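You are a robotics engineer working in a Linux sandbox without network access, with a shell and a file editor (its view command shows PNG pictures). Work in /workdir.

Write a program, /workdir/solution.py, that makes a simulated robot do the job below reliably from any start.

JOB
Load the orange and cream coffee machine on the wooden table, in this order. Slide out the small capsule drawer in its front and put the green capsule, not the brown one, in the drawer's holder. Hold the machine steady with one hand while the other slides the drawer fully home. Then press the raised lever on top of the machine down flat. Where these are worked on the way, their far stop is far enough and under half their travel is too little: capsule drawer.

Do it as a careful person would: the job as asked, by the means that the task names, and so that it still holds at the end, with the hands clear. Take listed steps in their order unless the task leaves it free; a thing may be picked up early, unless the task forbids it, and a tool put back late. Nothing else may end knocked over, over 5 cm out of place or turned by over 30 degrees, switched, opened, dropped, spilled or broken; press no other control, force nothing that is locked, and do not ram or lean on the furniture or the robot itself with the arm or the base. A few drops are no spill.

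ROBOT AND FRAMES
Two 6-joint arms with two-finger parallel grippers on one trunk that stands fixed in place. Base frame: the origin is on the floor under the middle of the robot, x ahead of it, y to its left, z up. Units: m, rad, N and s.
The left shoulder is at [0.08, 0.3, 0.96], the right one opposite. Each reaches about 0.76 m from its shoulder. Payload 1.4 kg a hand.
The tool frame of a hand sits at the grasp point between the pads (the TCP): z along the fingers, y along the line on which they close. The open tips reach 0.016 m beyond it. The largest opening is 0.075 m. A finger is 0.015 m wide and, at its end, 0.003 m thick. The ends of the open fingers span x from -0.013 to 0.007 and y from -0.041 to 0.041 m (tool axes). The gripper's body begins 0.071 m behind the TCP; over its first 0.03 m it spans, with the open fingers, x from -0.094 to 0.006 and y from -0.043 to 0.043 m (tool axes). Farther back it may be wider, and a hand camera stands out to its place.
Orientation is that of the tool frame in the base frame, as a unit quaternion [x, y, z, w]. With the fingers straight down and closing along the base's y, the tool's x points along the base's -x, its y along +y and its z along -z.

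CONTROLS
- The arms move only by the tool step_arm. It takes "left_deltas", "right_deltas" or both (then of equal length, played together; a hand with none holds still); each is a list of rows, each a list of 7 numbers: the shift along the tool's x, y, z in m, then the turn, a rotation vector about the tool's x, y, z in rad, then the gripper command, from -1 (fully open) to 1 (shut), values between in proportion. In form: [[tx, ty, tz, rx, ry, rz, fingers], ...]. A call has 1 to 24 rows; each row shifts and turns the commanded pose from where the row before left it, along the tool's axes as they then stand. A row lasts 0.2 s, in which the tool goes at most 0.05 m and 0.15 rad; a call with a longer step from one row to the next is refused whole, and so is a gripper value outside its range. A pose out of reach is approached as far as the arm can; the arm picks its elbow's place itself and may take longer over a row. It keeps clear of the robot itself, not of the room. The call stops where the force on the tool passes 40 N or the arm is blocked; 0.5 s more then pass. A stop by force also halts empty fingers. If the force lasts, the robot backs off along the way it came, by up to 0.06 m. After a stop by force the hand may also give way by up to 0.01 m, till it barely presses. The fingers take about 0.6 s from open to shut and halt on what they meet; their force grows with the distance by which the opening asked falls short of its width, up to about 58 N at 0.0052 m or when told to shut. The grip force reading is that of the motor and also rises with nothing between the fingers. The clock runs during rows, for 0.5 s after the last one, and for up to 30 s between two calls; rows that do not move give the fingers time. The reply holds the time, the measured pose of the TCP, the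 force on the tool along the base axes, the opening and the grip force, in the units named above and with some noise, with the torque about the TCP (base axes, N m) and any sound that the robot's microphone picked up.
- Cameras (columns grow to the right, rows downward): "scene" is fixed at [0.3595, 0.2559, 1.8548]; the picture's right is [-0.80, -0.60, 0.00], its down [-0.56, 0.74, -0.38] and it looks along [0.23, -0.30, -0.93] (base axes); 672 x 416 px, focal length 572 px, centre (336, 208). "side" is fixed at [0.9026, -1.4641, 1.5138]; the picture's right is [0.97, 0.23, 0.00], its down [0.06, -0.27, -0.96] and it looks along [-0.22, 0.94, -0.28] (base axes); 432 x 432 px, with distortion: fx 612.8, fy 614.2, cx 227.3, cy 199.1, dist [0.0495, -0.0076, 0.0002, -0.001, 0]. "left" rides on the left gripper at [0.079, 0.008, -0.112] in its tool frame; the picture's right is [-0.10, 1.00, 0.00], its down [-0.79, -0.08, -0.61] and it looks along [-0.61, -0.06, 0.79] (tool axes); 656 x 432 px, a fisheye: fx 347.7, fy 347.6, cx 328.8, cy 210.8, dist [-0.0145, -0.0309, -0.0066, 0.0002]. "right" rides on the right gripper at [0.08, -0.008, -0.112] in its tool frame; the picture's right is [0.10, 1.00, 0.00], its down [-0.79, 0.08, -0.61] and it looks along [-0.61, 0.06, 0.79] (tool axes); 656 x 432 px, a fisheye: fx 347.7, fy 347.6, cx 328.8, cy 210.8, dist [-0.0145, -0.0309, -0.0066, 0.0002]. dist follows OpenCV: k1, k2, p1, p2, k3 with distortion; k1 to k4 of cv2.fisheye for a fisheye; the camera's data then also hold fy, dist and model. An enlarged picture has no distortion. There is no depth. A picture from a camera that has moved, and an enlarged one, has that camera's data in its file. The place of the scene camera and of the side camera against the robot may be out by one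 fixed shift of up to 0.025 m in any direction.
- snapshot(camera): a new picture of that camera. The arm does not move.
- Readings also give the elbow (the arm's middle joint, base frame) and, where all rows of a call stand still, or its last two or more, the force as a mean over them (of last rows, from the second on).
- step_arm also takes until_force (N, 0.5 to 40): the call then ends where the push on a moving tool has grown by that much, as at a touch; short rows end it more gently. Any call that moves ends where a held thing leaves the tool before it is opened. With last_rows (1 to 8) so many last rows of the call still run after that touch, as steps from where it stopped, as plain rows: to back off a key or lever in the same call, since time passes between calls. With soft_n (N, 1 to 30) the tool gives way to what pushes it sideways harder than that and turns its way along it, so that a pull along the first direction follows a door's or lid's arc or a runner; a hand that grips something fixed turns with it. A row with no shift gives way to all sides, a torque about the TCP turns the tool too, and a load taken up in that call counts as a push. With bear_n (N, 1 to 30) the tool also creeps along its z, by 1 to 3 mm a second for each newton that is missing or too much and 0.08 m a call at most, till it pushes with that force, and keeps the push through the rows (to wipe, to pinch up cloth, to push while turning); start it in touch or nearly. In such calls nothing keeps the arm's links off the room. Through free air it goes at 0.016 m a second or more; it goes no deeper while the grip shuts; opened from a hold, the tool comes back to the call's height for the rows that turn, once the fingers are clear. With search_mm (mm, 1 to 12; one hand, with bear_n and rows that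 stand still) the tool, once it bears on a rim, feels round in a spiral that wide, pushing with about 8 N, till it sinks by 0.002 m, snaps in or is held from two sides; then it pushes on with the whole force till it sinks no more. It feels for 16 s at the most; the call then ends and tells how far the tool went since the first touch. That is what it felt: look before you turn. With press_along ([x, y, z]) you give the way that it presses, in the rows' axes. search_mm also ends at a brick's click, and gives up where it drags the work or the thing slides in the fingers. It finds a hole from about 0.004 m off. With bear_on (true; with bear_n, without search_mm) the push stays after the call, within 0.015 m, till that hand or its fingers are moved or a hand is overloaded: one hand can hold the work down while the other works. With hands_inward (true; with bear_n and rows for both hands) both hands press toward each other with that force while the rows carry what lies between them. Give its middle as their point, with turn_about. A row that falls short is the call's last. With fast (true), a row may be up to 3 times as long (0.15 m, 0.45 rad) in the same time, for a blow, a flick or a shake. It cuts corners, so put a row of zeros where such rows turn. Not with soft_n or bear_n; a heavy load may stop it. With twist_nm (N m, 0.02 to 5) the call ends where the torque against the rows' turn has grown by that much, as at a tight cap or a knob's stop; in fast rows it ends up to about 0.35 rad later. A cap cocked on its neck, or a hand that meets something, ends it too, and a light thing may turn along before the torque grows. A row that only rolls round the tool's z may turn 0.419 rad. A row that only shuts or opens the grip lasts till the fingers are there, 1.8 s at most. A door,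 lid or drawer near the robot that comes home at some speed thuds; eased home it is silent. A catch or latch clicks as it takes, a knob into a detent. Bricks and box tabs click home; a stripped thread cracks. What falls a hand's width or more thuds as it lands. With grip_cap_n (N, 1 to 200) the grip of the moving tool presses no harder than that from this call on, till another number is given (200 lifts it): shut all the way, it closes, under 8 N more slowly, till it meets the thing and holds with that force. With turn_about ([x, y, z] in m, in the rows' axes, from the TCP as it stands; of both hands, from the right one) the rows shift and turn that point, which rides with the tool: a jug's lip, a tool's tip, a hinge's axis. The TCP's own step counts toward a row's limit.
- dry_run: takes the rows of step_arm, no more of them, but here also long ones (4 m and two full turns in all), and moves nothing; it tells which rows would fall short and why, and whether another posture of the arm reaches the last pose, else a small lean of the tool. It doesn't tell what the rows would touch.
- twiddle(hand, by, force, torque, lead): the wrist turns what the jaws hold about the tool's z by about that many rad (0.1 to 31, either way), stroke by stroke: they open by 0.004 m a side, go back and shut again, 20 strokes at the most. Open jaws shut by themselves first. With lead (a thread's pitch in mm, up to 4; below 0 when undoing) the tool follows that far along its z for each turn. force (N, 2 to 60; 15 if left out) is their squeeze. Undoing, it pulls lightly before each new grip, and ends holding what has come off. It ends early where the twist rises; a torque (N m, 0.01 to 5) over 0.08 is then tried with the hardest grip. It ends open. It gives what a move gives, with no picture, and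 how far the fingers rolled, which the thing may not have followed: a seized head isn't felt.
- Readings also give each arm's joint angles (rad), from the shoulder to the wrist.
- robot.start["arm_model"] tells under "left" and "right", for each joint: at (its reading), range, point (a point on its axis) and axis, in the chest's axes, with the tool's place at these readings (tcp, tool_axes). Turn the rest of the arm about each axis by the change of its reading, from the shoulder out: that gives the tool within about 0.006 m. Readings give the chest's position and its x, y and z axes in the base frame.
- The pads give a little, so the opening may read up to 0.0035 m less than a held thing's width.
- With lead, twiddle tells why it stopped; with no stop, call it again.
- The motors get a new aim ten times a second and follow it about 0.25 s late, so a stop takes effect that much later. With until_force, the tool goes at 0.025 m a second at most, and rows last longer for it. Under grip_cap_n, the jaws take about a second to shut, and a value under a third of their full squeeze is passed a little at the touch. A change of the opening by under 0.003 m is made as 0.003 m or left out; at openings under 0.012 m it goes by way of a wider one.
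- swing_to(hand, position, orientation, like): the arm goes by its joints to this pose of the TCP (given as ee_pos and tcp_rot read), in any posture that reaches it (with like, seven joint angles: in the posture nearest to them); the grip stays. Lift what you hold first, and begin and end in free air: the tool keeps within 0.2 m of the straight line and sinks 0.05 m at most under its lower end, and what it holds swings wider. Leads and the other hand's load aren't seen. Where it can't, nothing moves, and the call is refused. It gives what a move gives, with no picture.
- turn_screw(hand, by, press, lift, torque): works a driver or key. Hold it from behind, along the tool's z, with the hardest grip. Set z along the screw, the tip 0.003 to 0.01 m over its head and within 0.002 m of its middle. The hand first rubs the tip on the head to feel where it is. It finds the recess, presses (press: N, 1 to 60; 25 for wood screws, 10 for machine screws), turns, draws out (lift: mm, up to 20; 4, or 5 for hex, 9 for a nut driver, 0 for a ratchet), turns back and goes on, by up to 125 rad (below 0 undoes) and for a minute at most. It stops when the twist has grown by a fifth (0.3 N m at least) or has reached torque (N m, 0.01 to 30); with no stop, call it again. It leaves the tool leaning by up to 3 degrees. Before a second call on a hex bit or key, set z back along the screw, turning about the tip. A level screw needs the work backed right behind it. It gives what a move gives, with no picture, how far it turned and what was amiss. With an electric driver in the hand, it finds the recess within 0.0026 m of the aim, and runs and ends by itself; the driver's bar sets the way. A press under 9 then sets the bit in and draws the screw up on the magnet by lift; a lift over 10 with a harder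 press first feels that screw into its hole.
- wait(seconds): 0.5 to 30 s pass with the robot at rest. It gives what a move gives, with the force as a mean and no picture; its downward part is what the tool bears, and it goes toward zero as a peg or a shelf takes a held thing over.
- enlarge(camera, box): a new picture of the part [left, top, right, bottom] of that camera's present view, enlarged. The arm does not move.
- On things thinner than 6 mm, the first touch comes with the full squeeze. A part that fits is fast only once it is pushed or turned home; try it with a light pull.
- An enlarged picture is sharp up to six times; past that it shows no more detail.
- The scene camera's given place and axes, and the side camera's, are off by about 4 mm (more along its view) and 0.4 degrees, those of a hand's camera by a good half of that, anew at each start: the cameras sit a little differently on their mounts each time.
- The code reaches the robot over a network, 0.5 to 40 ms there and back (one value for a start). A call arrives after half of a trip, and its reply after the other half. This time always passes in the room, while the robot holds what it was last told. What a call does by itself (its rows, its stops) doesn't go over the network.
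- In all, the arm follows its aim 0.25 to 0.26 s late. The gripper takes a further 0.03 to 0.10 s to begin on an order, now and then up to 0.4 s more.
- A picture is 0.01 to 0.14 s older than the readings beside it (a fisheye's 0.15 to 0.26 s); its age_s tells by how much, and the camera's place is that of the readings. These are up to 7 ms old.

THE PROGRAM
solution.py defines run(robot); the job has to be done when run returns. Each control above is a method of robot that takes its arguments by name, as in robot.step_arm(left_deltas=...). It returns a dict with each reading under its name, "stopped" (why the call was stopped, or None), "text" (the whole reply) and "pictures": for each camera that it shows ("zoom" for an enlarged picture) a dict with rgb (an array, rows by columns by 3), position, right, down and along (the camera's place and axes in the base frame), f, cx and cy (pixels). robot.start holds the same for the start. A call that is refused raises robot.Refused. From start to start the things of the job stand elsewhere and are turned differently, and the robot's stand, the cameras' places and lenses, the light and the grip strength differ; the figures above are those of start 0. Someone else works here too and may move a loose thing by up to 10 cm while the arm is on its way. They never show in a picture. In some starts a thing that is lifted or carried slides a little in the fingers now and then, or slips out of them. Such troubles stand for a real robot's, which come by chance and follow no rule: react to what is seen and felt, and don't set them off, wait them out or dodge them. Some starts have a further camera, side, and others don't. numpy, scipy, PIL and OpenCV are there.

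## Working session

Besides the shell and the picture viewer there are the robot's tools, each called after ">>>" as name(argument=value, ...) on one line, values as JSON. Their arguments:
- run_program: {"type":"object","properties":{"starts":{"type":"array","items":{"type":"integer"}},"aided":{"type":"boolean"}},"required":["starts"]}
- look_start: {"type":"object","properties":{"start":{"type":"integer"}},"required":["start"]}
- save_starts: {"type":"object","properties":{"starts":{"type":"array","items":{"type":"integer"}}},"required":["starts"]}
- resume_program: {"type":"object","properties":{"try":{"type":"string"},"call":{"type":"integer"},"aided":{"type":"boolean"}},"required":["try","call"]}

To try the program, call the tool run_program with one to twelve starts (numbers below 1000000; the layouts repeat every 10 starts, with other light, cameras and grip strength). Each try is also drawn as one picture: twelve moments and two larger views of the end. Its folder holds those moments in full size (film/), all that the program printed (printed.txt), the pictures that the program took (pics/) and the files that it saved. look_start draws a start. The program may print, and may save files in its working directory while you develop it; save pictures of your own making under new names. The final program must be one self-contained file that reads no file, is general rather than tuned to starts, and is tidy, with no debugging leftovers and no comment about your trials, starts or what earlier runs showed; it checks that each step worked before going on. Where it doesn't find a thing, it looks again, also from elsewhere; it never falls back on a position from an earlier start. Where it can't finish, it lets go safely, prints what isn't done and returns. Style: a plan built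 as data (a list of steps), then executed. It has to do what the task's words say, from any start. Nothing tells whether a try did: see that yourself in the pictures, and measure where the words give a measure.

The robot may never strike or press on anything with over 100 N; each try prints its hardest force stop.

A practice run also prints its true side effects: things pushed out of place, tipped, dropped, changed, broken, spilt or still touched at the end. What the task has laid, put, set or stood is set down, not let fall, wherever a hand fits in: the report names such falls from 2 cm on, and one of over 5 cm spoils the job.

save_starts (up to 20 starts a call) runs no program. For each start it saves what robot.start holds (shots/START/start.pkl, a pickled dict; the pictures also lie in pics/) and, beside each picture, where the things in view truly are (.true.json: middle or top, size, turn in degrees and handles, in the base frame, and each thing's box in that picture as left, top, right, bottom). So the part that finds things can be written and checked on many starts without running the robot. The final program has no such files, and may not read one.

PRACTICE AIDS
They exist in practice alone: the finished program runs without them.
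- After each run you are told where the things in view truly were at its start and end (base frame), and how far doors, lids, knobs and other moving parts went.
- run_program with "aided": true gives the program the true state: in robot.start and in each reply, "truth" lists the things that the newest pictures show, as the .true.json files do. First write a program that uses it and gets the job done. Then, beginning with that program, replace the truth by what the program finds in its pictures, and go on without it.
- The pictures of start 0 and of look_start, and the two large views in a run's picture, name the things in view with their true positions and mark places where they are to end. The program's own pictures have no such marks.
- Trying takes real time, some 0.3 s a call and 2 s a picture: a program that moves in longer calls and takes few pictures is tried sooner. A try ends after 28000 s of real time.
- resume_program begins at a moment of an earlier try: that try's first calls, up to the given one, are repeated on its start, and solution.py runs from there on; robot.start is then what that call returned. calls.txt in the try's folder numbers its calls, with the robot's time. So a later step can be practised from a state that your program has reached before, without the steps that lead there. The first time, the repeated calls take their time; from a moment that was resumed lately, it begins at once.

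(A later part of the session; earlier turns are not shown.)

>>> run_program(starts=[5565], aided=true)

```text
start 5565: the program ran to its end; ended at 247 s after 157 calls; force stops 0; side effects: none; picture: runs/062_start5565/film.png
truly, at the start (base frame, m): capsule drawer middle [0.537, 0.102, 0.924], slid to 0.0001 (shut 0.0, open 0.072); coffee capsule middle [0.385, -0.022, 0.764], turned -61.0 degrees; capsule holder top [0.56, 0.105, 0.924], turned -83.0 degrees; capsule coffee machine middle [0.65, 0.116, 0.871], turned -83.0 degrees; piercing lever middle [0.623, 0.113, 1.079], turned to 54.4 degrees (shut 0.0, open 55.0); crumb of crust middle [0.375, 0.34, 0.752], turned 180.0 degrees; crumb of crust middle [0.35, 0.324, 0.752], turned -113.0 degrees; crumb of crust middle [0.328, 0.344, 0.753], turned -46.0 degrees; crumb of crust middle [0.305, 0.328, 0.751], turned 22.0 degrees; coffee capsule middle [0.4, -0.14, 0.764], turned -180.0 degrees; napkin middle [0.377, 0.487, 0.751], its own corners [[0.52, 0.625, 0.751], [0.26, 0.632, 0.753], [0.245, 0.366, 0.751], [0.505, 0.359, 0.752]], 100% lying open; short coffee button middle [0.553, 0.143, 0.995], slid to -0.0 (shut 0.0, open 0.002); mandarin middle [0.608, 0.37, 0.779], turned 180.0 degrees; fruit bowl middle [0.65, 0.37, 0.779], turned -180.0 degrees; mandarin middle [0.663, 0.342, 0.778], turned 180.0 degrees; long coffee button middle [0.563, 0.066, 0.995], slid to -0.0 (shut 0.0, open 0.002)
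truly, at the end (base frame, m): capsule drawer middle [0.537, 0.103, 0.924], slid to 0.0 (shut 0.0, open 0.072); coffee capsule middle [0.557, 0.106, 0.939], turned -9.0 degrees; capsule holder top [0.56, 0.106, 0.924], turned -83.0 degrees; capsule coffee machine middle [0.65, 0.117, 0.871], turned -83.0 degrees; piercing lever middle [0.583, 0.108, 1.003], turned to 0.3 degrees (shut 0.0, open 55.0); crumb of crust middle [0.328, 0.344, 0.753], turned -46.0 degrees; crumb of crust middle [0.305, 0.328, 0.751], turned 22.0 degrees; crumb of crust middle [0.35, 0.324, 0.752], turned -113.0 degrees; crumb of crust middle [0.375, 0.34, 0.752], turned 180.0 degrees; napkin middle [0.377, 0.487, 0.751], its own corners [[0.52, 0.625, 0.751], [0.26, 0.632, 0.753], [0.245, 0.366, 0.751], [0.505, 0.359, 0.752]], 100% lying open; short coffee button middle [0.553, 0.144, 0.995], slid to -0.0 (shut 0.0, open 0.002); coffee capsule middle [0.4, -0.14, 0.764], turned -180.0 degrees; mandarin middle [0.608, 0.37, 0.779], turned 180.0 degrees; long coffee button middle [0.563, 0.067, 0.995], slid to -0.0 (shut 0.0, open 0.002); fruit bowl middle [0.65, 0.37, 0.779], turned -180.0 degrees; mandarin middle [0.663, 0.342, 0.778], turned 180.0 degrees
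truly, parts that move: capsule drawer slides from 0 (shut) to 72 (open) mm: 0.1 at the start, 0 to 70.3 on the way, 0 at the end; piercing lever turns from 0 (shut) to 55 (open) degrees: 54.4 at the start, 0.2 to 54.5 on the way, 0.3 at the end; short coffee button slides from 0 (shut) to 2 (open) mm: -0 at the start, -0 to -0 on the way, -0 at the end; long coffee button slides from 0 (shut) to 2 (open) mm: -0 at the start, -0 to -0 on the way, -0 at the end
#157 Done: the capsule is in, the drawer is home and the lever is flat.
```

```bash
cd /workdir && cp final_v7.py solution.py; d=$(ls -d runs/*_start5565 | tail -1); echo $d; awk '/> press_lever/{n++} n>=1' $d/log.txt | grep -v " l n\| r n" | cut -c1-200 | head -70; nproc; ls runs/*/fits.pkl | wc -l; sed -n '/^def contrast/,/^def best_shift/p' src/b_vision.py; grep -n "^CONTRASTS" -A14 src/*.py | cut -c1-190
```

```text
runs/062_start5565
> press_lever
> grip_knob
> overview 
> clear_hands
  #111 pic scene
     machine fit n 128 share 0.70 s 0.0000 lev 54.7 corr [-0.2  0.1 -0.1]
> survey left 
  #113 pic left
     machine fit n 128 share 0.65 s 0.0002 lev 54.7 corr [-2.  -1.3 -1. ]
  #115 pic left
     machine fit n 20 share 0.56 s 0.0002 lev 54.6 corr [-0.4  1.7  2.8]
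  #117 pic left
     machine fit n 21 share 0.64 s 0.0001 lev 54.6 corr [ 0.2 -1.8 -1.4]
     settled [-1.2  0.9  0.5]
> overview 
> clear_hands
  #154 pic scene lev=0.3
     machine fit n 119 share 0.68 s 0.0003 lev -1.7 corr [ 0.5 -0.3 -0.3]
> survey left 
  #156 pic left
     machine fit n 120 share 0.64 s 0.0003 lev 0.1 corr [ 0.9  0.4 -0.7]
> clear_hands
Done: the capsule is in, the drawer is home and the lever is flat.
belief [ 0.648  0.11   0.752  3.252  0.     0.001  0.008  0.009  0.002 -0.006  0.006 -0.004  0.034 -0.006  0.003  0.001  0.028 -0.044  0.003 -0.011  0.008  0.013  0.026  0.058] cpu 18
2
114
def contrast(view, edges, shifts, blur):
    """How well the picture agrees with each edge point, for each shift of the outline."""
    if blur not in view.blurred:
        view.blurred[blur] = np.stack([cv2.GaussianBlur(m, (0, 0), blur) for m in view.maps])
    inner, outer = [view.index((edges.pixel + way * 2.4 * blur * edges.normal)[:, None] + shifts) for way in (-1, 1)]
    channel = edges.channel[:, None]
    step = view.blurred[blur][(channel, *inner)] - view.blurred[blur][(channel, *outer)]
    return np.clip(edges.sign[:, None] * step, -0.5, 0.5) * (view.free[inner] & view.free[outer])


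def best_shift(view, edges, reach):
src/b_vision.py:6:CONTRASTS = [("green", None, GREEN, 1), (None, "green", GREEN, -1),
src/b_vision.py-7-             ("orange", None, RED, 1), (None, "orange", RED, -1),
src/b_vision.py-8-             ("dark", None, BRIGHT, -1), (None, "dark", BRIGHT, 1),
src/b_vision.py-9-             ("cream", "none", PALE, 1), ("foil", "none", PALE, 1), ("steel", "none", PALE, 1)]
src/b_vision.py-10-REACHES = (16, 11, 8, 6, 4, 3, 3)   # how far edges are sought in each round of a fit, in pixels
src/b_vision.py-11-
src/b_vision.py-12-Outline = namedtuple("Outline", "group point pixel normal channel sign")
src/b_vision.py-13-Fit = namedtuple("Fit", "value spread matches share")
src/b_vision.py-14-
src/b_vision.py-15-
src/b_vision.py-16-def camera_pose(picture):
src/b_vision.py-17-    return pose_from_axes(picture["position"], [picture[key] for key in ("right", "down", "along")])
src/b_vision.py-18-
src/b_vision.py-19-
src/b_vision.py-20-class View:
```

```bash
cd /workdir && ls && ls src dev && cmp solution.py final_v7.py && wc -l solution.py src/* && cat dev/mk.sh
```

```text
dev
final_v1.py
final_v2.py
final_v3.py
final_v4.py
final_v6.py
final_v7.py
pics
runs
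shots
solution.py
src
src_v1
src_v2
src_v3
src_v4
src_v5
src_v6
start0
view
dev:
G.json
always.py
an.py
base.py
blind.py
bundle.py
crop.py
dbg.py
drop.py
ed.py
exp.py
exp1.py
exp2.py
exp3.py
fit.py
front.py
front2.py
inhand.pkl
kin.py
look.py
m.py
mk.sh
mont.py
obl.py
off.py
ov.py
reach.py
replay.py
replay1040.py
replay833.py
res833.py
s833.pkl
s833_63.pkl
scan.pkl
set.py
setdown.py
setdown2.py
sum.py
t1.py
t10.py
t11.py
t12.py
t13.py
t14.py
t15.py
t16.py
t17.py
t18.py
t19.py
t2.py
t20.py
t21.py
t22.py
t3.py
t4.py
t5.py
t6.py
t7.py
t8.py
t9.py
under.py
under2.py

src:
a_shapes.py
b_vision.py
c_arm.py
d_world.py
e_planner.py
e_qhandling.py
f_job.py
g_plan.py
  1601 solution.py
   194 src/a_shapes.py
   175 src/b_vision.py
   180 src/c_arm.py
   300 src/d_world.py
    88 src/e_planner.py
   174 src/e_qhandling.py
   444 src/f_job.py
    46 src/g_plan.py
  3202 total
cd /workdir; cat src/[a-z]_*.py $@ > solution.py; python3 -c "exec(open('/workdir/solution.py').read().replace(\"open('log.txt', 'w')\",'None'))"
```

```bash
cd /workdir && cat src/f_job.py
```

```text
# ---------------------------------------------------------------- the steps

KNOB_SPOT = np.array([0.166, 0.0, 0.003])   # in the lever's frame
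TAB_TILT = rad(52)
KNOB_TILTS = rad([50, 90])                  # of the hand on the flat and on the raised lever
HOLD_TILTS, HOLD_SWINGS = rad([45, 55, 65, 72, 78]), rad([40, 55, 70, 85])
CAPSULE_GRIP, HANDLE_GRIP, KNOB_GRIP = 12, 35, 52
HOLD_FORCE, MOST_LEVER_FORCE = 8.0, 30.0
SLIDES = (SLIDE, np.linspace(0, TRAVEL, 19))
ANGLES = (ANGLE, np.linspace(0, RAISED, 19))
LOW_ANGLES = (ANGLE, rad(np.linspace(0, 33, 23)))
SEARCH_PLACES = [(0.22, 0.0), (0.32, 0.15), (0.32, -0.15), (0.10, 0.17), (0.10, -0.17)]   # in the machine's frame


class Job:
    """The steps and their checks. The worker moves drawer and lever, the helper steadies the machine."""

    def __init__(self, robot):
        self.world = World(robot)
        self.planner = Planner(self.world)
        self.worker = self.helper = self.carrier = self.handling = None
        self.in_hand = self.taken_at = None   # the capsule in the tool's frame, and the tool when it took it
        self.holding = self.loaded = self.latched = False
        self.tab_grip = 0.0                   # how far the tool is in front of the drawer's origin
        self.variety = 0.0                    # how much of a rating is left to chance

    def pick(self, options):
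        """(rating, choice) of the best of these (rating, demerit, choice); after trouble, of one of the good ones."""
        return first_choice((rating * (1 - self.variety * self.world.chance.random()) - demerit, rating, choice)
                            for rating, demerit, choice in options)[1:]

    def at(self, group, point, tilt, swing=0.0):
        """A tool pose at a point of the machine, facing its front but for a swing to the side."""
        return hand_pose(apply(self.world.frame(group), point), self.world.heading + swing, tilt)

    def at_tab(self, out=0.0):
        return self.at(DRAWER, TAB + (out, 0, 0), TAB_TILT)

    def at_knob(self, angle):
        """The tool pose that pinches the ends of the lever's knob when the lever stands at this angle."""
        knob = apply(pose(PIVOT, (0, -angle, 0)), KNOB_SPOT)
        return self.at(BODY, knob, np.interp(angle, (0, RAISED), KNOB_TILTS)) @ pose(-PINCH)

    def survey(self, arm, scan=None):
        """Look at the machine from well in front of it, which also calibrates this arm."""
        views = []
        for tilt, swing in itertools.product(rad([50, 65]), rad(np.arange(0, 91, 15))):
            view = backed(self.at(DRAWER, TAB + (0, 0, 0.01), tilt, -arm.outward * swing), 0.11)
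            views.append((self.planner.rate(arm, [view]), 0.1 * swing ** 2 + 2 * tilt, view))
        self.planner.travel(arm, self.pick(views)[1])
        self.world.look_at_machine(arm.side, scan)

    def overview(self, scan):
        """Look at the machine from above with the hands out of the way, or else from the front."""
        self.clear_hands()
        try:
            self.world.look_at_machine("scene", scan)
        except Trouble:
            self.survey(self.worker, scan)

    # The machine

    def find_machine(self):
        world = self.world
        found = world.find_machine("scene")
        for arm in world.arms.values():
            if not found:
                arm.move(arm.lookout)
                found = world.find_machine(arm.side)
                arm.move(arm.home)
        require(found, "the coffee machine is not to be seen")
        self.share_work(lambda arm: min(self.planner.reach(arm, [self.at_tab(), self.at_tab(TRAVEL)]),
                                        10 * self.best_hold(arm.other)[0]))
        self.look_at_drawer()

    def share_work(self, fitness):
        self.helper, self.worker = sorted(self.world.arms.values(), key=fitness)

    def check_reach(self):
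        require(self.planner.reach(self.worker, [self.at_tab()]) > 0, "the drawer is out of reach")

    def best_hold(self, arm):
        """(rating, tool pose in the machine's frame) of the best way to bear on the top, beside the lever."""
        parts = [part for part in MACHINE if part.group != BODY or part.high[2] > TOP]
        frame, options = self.world.frame(), []
        for x, tilt, swing in itertools.product((0.02, 0.04), HOLD_TILTS, HOLD_SWINGS):
            tool = backed(self.at(BODY, (x, -0.038 * arm.outward, TOP + 0.004), tilt, -arm.outward * swing), 0.016)
            way = [tool, raised(tool, 0.025), backed(raised(tool, 0.025), 0.07)]
            options.append((self.planner.rate(arm, way, 0.0, parts, 2 * ROOM), 0.1 * tilt, inv(frame) @ tool))
        return self.pick(options)

    def hold_machine(self):
        """Press the helper's shut fingertips on the machine's top."""
        arm, world = self.helper, self.world
        self.planner.go_home(self.worker)
        self.survey(arm)
        arm.shut(HANDLE_GRIP)
        _, hold = self.best_hold(arm)
        for distance in (0.07, 0.01):
            self.planner.travel(arm, backed(raised(world.frame() @ hold, 0.025), distance))
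            world.look_at_machine(arm.side)
        tool = world.frame() @ hold
        arm.settle(raised(tool, 0.008), tolerance=0.003)
        self.holding = True
        arm.move(raised(tool, -0.005), shift=0.006, touching=True)
        arm.press(tool, -HOLD_FORCE * UP, HOLD_FORCE, shift=0.012)

    def check_held(self):
        """The fingertips have to be on the top, which stops them well short of their command."""
        arm = self.helper
        x, y, z = apply(inv(self.world.frame()) @ arm.tool, (0, 0, 0.016))
        require(abs(x - 0.03) < 0.04 and abs(y) < 0.06 and abs(z - TOP) < 0.02
                and difference(arm.aim, arm.tool_at(arm.reading))[2] > 0.02, "the hand does not bear on the machine")

    def release_machine(self):
        if self.holding:
            self.holding = False
            self.helper.relax()
            self.helper.move(backed(raised(self.helper.tool, 0.025), 0.04))
            self.planner.go_home(self.helper)
            self.helper.open()

    # The drawer

    def held_slide(self):
        return apply(inv(self.world.frame()), self.worker.tool[:3, 3])[0] - self.tab_grip

    def look_at_drawer(self):
        """See from above how far the drawer is out, and from the front too if that is far from expected."""
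        expected = self.world.value[SLIDE]
        self.overview(SLIDES)
        if abs(self.world.value[SLIDE] - expected) > 0.01:
            self.survey(self.worker, SLIDES)

    def grip_tab(self):
        arm = self.worker
        self.survey(arm)
        self.planner.travel(arm, backed(self.at_tab(), 0.045))
        self.world.look_at_machine(arm.side)
        arm.settle(self.at_tab())
        arm.shut(HANDLE_GRIP)
        require(0.038 < arm.opening < 0.05, f"the fingers have not got the drawer's tab ({arm.opening:.3f} m open)")
        self.tab_grip += self.held_slide() - self.world.value[SLIDE]

    def slide(self, to, done):
        """Move the gripped drawer to stand out by this much, pushing harder until done() says so."""
        arm, world = self.worker, self.world
        start, way = arm.tool, to - self.held_slide()
        for lead in np.arange(0, 0.045, 0.004):
            arm.move(pose((way + np.sign(way) * lead) * world.frame()[:3, 0]) @ start, shift=0.006, touching=True)
            if done():
                break
        arm.relax()
        world.value[SLIDE] = np.clip(self.held_slide(), 0, TRAVEL)

    def leave_tab(self):
        self.worker.open()
        self.worker.move(backed(self.worker.tool, 0.05))

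    def drawer_is_out(self):
        return self.world.value[SLIDE] > OUT

    def open_drawer(self):
        """Pull the drawer out of its catch, see that the machine has stayed behind, and pull on."""
        world = self.world
        self.grip_tab()
        for to in (0.018, TRAVEL - 0.001, TRAVEL - 0.001):
            if self.held_slide() < to - 0.004:
                self.slide(to, lambda: self.held_slide() > to - 0.002)
                world.look_at_machine(self.worker.side)
                world.value[SLIDE] = np.clip(self.held_slide(), 0, TRAVEL)
                require(world.value[SLIDE] > 0.006, "the drawer sticks in its catch")
        self.leave_tab()

    def check_drawer_pulled(self):
        require(self.drawer_is_out(), f"the drawer is out by only {self.world.value[SLIDE]:.3f} m")

    def check_drawer_out(self):
        self.look_at_drawer()
        self.check_drawer_pulled()

    def shut_drawer(self):
        world = self.world
        self.grip_tab()
        clicks = world.clicks
        if self.held_slide() > 0.02:
            self.slide(0.012, lambda: self.held_slide() < 0.016)
        self.check_held()
        self.slide(-0.005, lambda: world.clicks > clicks or self.held_slide() < -0.010)
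        self.latched = world.clicks > clicks
        self.leave_tab()

    def drawer_is_in(self):
        return self.world.value[SLIDE] < 0.002

    def check_drawer_pushed(self):
        require(self.latched or self.world.value[SLIDE] < 0.004, "the drawer does not go home")

    def check_drawer_home(self):
        """Where the catch was heard to take, the picture need not be as exact."""
        self.look_at_drawer()
        slide = self.world.value[SLIDE]
        require(self.drawer_is_in() or (self.latched and slide < 0.01), f"the drawer stands out by {slide:.3f} m")
        self.world.value[SLIDE] = 0.0

    # The capsule

    def sightings(self, things):
        """Look for the capsule: from above at the small things and round the machine, then with the hands."""
        world = self.world
        points = [apply(world.frame(), (*place, HALF_HEIGHT)) for place in SEARCH_PLACES]
        for point in [*(things[:4] - HALF_HEIGHT * UP), self.handling.seat()[:3, 3]]:
            yield world.look_for_capsule("scene", point, 0.05)
        for point in points:
            yield world.look_for_capsule("scene", point, 0.12)
        for point in points:
            views = [(arm, hand_pose(point, arm.bearing(point) + turn, rad(50)) @ pose((0, 0, -0.22), (0, rad(38), 0)))
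                     for turn in GRASP_TURNS[:9] for arm in world.arms.values()]
            arm, view = max(views, key=lambda entry: self.planner.rate(entry[0], entry[1:]))
            self.planner.travel(arm, view)
            found = world.look_for_capsule(arm.side, point, 0.16)
            self.planner.go_home(arm)
            yield found

    def find_capsule(self):
        world, tried = self.world, self.handling.tried if self.handling else []
        self.clear_hands()
        things, free_places = world.scan_table()
        self.handling = Handling(world, self.planner, [self.worker, self.helper], free_places)
        self.handling.tried = tried
        world.capsule = next((found for found in self.sightings(things) if found is not None), None)
        require(world.capsule is not None, "the green capsule is not to be seen")
        world.clutter = [place for place in things if norm((place - world.capsule[:3, 3])[:2]) > 0.03]

    def check_found(self):
        """A capsule that has fallen into the holder and stands well there may stay."""
        self.loaded = self.handling.in_drawer(self.world.capsule) and self.stands_in_holder()

    def capsule_is_in(self):
        return self.loaded

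    def capsule_is_free(self):
        return not self.handling.under_drawer(self.world.capsule) or self.handling.choose(self.world.capsule)

    def free_capsule(self):
        """Push the drawer out of the way, move the capsule from under it, and pull the drawer out again."""
        for action in (self.hold_machine, self.shut_drawer, self.release_machine,
                       self.find_capsule, self.lift_capsule, self.set_down,
                       self.hold_machine, self.open_drawer, self.release_machine, self.find_capsule):
            action()

    def approach(self, grasp):
        """Close in on the capsule, looking as the hand goes; tells whether it lies still and suits the grasp."""
        world, arm = self.world, grasp.arm
        for distance in (0.08, 0.05, 0.03, 0.03, 0.03):
            expected = world.capsule
            self.planner.travel(arm, backed(self.handling.pinch(expected, grasp), distance))
            if self.handling.in_drawer(expected):
                world.look_at_machine(arm.side)
            else:
                world.capsule = world.look_for_capsule(arm.side, expected[:3, 3], distance + 0.02)
                require(world.capsule is not None, "the capsule is not seen where it was")
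            shift, turn = norm((world.capsule - expected)[:3, [3, 2]], axis=0)
            if shift > 0.025 or turn > 0.4 or self.handling.rate(world.capsule, grasp) <= 0:
                break
            if distance == 0.03 and shift < 0.008:
                return True
        return False

    def lift_capsule(self):
        world, arm = self.world, None
        for _ in range(5):
            grasp = self.handling.choose(world.capsule)
            require(grasp, "there is no room to take the capsule")
            self.handling.tried.append(grasp)
            if grasp.arm is not arm:
                arm = grasp.arm
                self.planner.go_home(arm.other)
                self.survey(arm)
                arm.open(GRASP_OPENING)
            if self.approach(grasp):
                arm.settle(self.handling.pinch(world.capsule, grasp), shift=0.01)
                arm.shut(CAPSULE_GRIP)
                self.check_opening(arm)
                self.handling.tried.clear()
                self.carrier, self.in_hand, self.taken_at = arm, self.handling.held(world.capsule, grasp), arm.tool
                arm.move(*self.planner.lifting(arm, arm.tool), shift=0.012)
                return self.check_in_hand()
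        raise Trouble("the capsule does not stay in its place")

    def set_down(self):
        """Set the held capsule on the table where it is easy to take, or else back where it was."""
        arm = self.carrier
        setting, tool = self.handling.setting_down(arm, self.in_hand), raised(self.taken_at, 0.002)
        if setting and self.planner.way_to(arm, self.planner.lifting(arm, setting[1])[1]):
            tool = setting[1]
        above, away = self.planner.lifting(arm, tool)
        self.planner.travel(arm, away)
        arm.move(above, shift=0.012)
        arm.lower(tool)
        arm.open(GRASP_OPENING)
        self.carrier = None
        arm.move(backed(arm.tool, 0.08), shift=0.015)
        arm.open()

    def take_capsule(self):
        """Pick the capsule up, after righting it or moving it on the table where that is needed."""
        for _ in range(5):
            self.lift_capsule()
            if self.handling.seating(self.carrier, self.in_hand)[0] > 0.2:
                return
            self.set_down()
            self.find_capsule()
        raise Trouble("the capsule can't be taken in a way that suits the holder")

    def check_opening(self, arm):
        require(0.024 < arm.opening < 0.043, f"the capsule is not in the fingers ({arm.opening:.3f} m open)")

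    def check_in_hand(self):
        """Make sure that the capsule is in the fingers, and see how it sits there now."""
        arm, world = self.carrier, self.world
        self.check_opening(arm)
        view = world.view(arm.side, apply(arm.tool, self.in_hand[:3, 3]), 0.045, fingers=False)
        guesses = [arm.tool @ pose(PINCH, (0, turn, 0)) @ pose(-PINCH) @ self.in_hand for turn in (0, -0.4, 0.4)]
        found = world.best_capsule(view, [(guess, [0.005] * 3 + [0.15] * 3) for guess in guesses])
        require(found is not None, "the capsule is not seen in the fingers")
        self.in_hand = inv(arm.tool) @ found

    def seating_pose(self):
        rating, tool = self.handling.seating(self.carrier, self.in_hand)
        require(rating > 0, "the holder can't be reached with the capsule as it sits in the fingers")
        return tool

    def set_capsule(self):
        arm = self.carrier
        self.planner.travel(arm, raised(self.seating_pose(), 0.06))
        for height in (0.024, 0.019):
            self.check_in_hand()
            self.world.look_at_machine(arm.side)
            tool = self.seating_pose()
            arm.settle(raised(tool, height), shift=0.008)
        arm.move(raised(tool, 0.009), shift=0.005)
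        arm.move(raised(tool, 0.003), shift=0.005)
        arm.open(GRASP_OPENING)
        self.carrier = None
        arm.move(raised(arm.tool, 0.04), shift=0.012)
        arm.open()

    def stands_in_holder(self):
        self.planner.go_home(self.helper)
        self.survey(self.worker)
        seat = self.handling.seat()
        view = self.world.view(self.worker.side, seat[:3, 3], 0.05)
        found, overlap = self.world.fit_capsule(view, seat, (0.003, 0.003, 0.006, 0.2, 0.2, 0.001))
        return overlap > 0.45 and abs(found[2, 3] - seat[2, 3]) < 0.005 and found[2, 2] > np.cos(rad(15))

    def check_seated(self):
        require(self.stands_in_holder(), "the capsule does not stand in the holder")

    # The lever

    def held_angle(self):
        x, _, z = apply(inv(self.world.frame()) @ self.worker.tool, PINCH) - PIVOT
        return np.arctan2(z, x) - np.arctan2(KNOB_SPOT[2], KNOB_SPOT[0])

    def look_at_lever(self):
        """A steep lever shows its angle from above, a low one from the front."""
        self.overview(ANGLES)
        self.survey(self.worker, LOW_ANGLES if self.world.value[ANGLE] < rad(28) else None)

    def grip_knob(self):
        world, arm = self.world, self.worker
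        self.look_at_lever()
        for distance in (0.07, 0.035):
            self.planner.travel(arm, backed(self.at_knob(world.value[ANGLE]), distance))
            world.look_at_knob(arm.side)
        arm.settle(self.at_knob(world.value[ANGLE]))
        arm.shut(KNOB_GRIP)
        require(0.038 < arm.opening < 0.05, f"the fingers have not got the lever's knob (opening {arm.opening:.3f} m)")

    def press_lever(self):
        """Work the pinched knob down in short strokes, each just hard enough to gain a few degrees.

        Under one long push the soft arm would slam the lever down as soon as it gives.
        """
        self.share_work(lambda arm: self.planner.reach(arm, [self.at_knob(RAISED), self.at_knob(0)]))
        world, arm = self.world, self.worker
        self.grip_knob()
        force, angle, clicks, stalls = 4.0, self.held_angle(), world.clicks, 0
        while force < MOST_LEVER_FORCE and arm.opening > 0.035 and stalls < (1 if world.clicks > clicks else 6):
            forward = min(force * np.sin(angle), 2 + 0.25 * force)   # more would tip the machine
            push = world.frame()[:3, :3] @ (forward, 0, -np.sqrt(force ** 2 - forward ** 2))
            arm.press(self.at_knob(angle), push, lasting=4.0, shift=0.04)
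            gain, angle = np.degrees(angle - self.held_angle()), self.held_angle()
            force = max(2.0, force + np.clip(0.6 * (2.2 - gain), -5, 1.3))
            stalls += angle < rad(6) and gain < 1
        world.value[ANGLE] = max(angle, 0.0)
        arm.relax()
        arm.open()
        arm.move(backed(arm.tool, 0.05))

    def check_lever_flat(self):
        self.look_at_lever()
        angle = np.degrees(self.world.value[ANGLE])
        require(angle < 3, f"the lever stands at {angle:.0f} degrees")

    # Letting go

    def clear_hands(self):
        for arm in self.world.arms.values():
            self.planner.go_home(arm)

    def check_clear(self):
        for arm in self.world.arms.values():
            require(self.planner.clearance(arm, arm.joints, arm.opening) > ROOM, f"the {arm.side} hand is not clear")

    def free_hand(self, arm):
        """Take the pressure off a hand, open it and draw it back."""
        arm.relax()
        if arm is self.helper and self.holding:
            self.release_machine()
        elif arm.grip > -1:
            arm.open()
            arm.move(backed(arm.tool, 0.04))

    def put_back(self):
        """Set the capsule down if it is still between the fingers."""
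        self.carrier.shut(CAPSULE_GRIP)
        if self.carrier.opening > 0.024:
            self.set_down()

    def let_go(self):
        """Set down what is held and draw both hands back, as far as each of these moves succeeds."""
        moves = [self.put_back] if self.carrier else []
        if self.worker:
            moves += [lambda: self.free_hand(self.worker), lambda: self.free_hand(self.helper), self.clear_hands]
        for move in moves:
            try:
                move()
            except (Trouble, ValueError, cv2.error) as trouble:
                print(f"While letting go: {trouble}.")
        self.carrier, self.variety = None, 0.3
```

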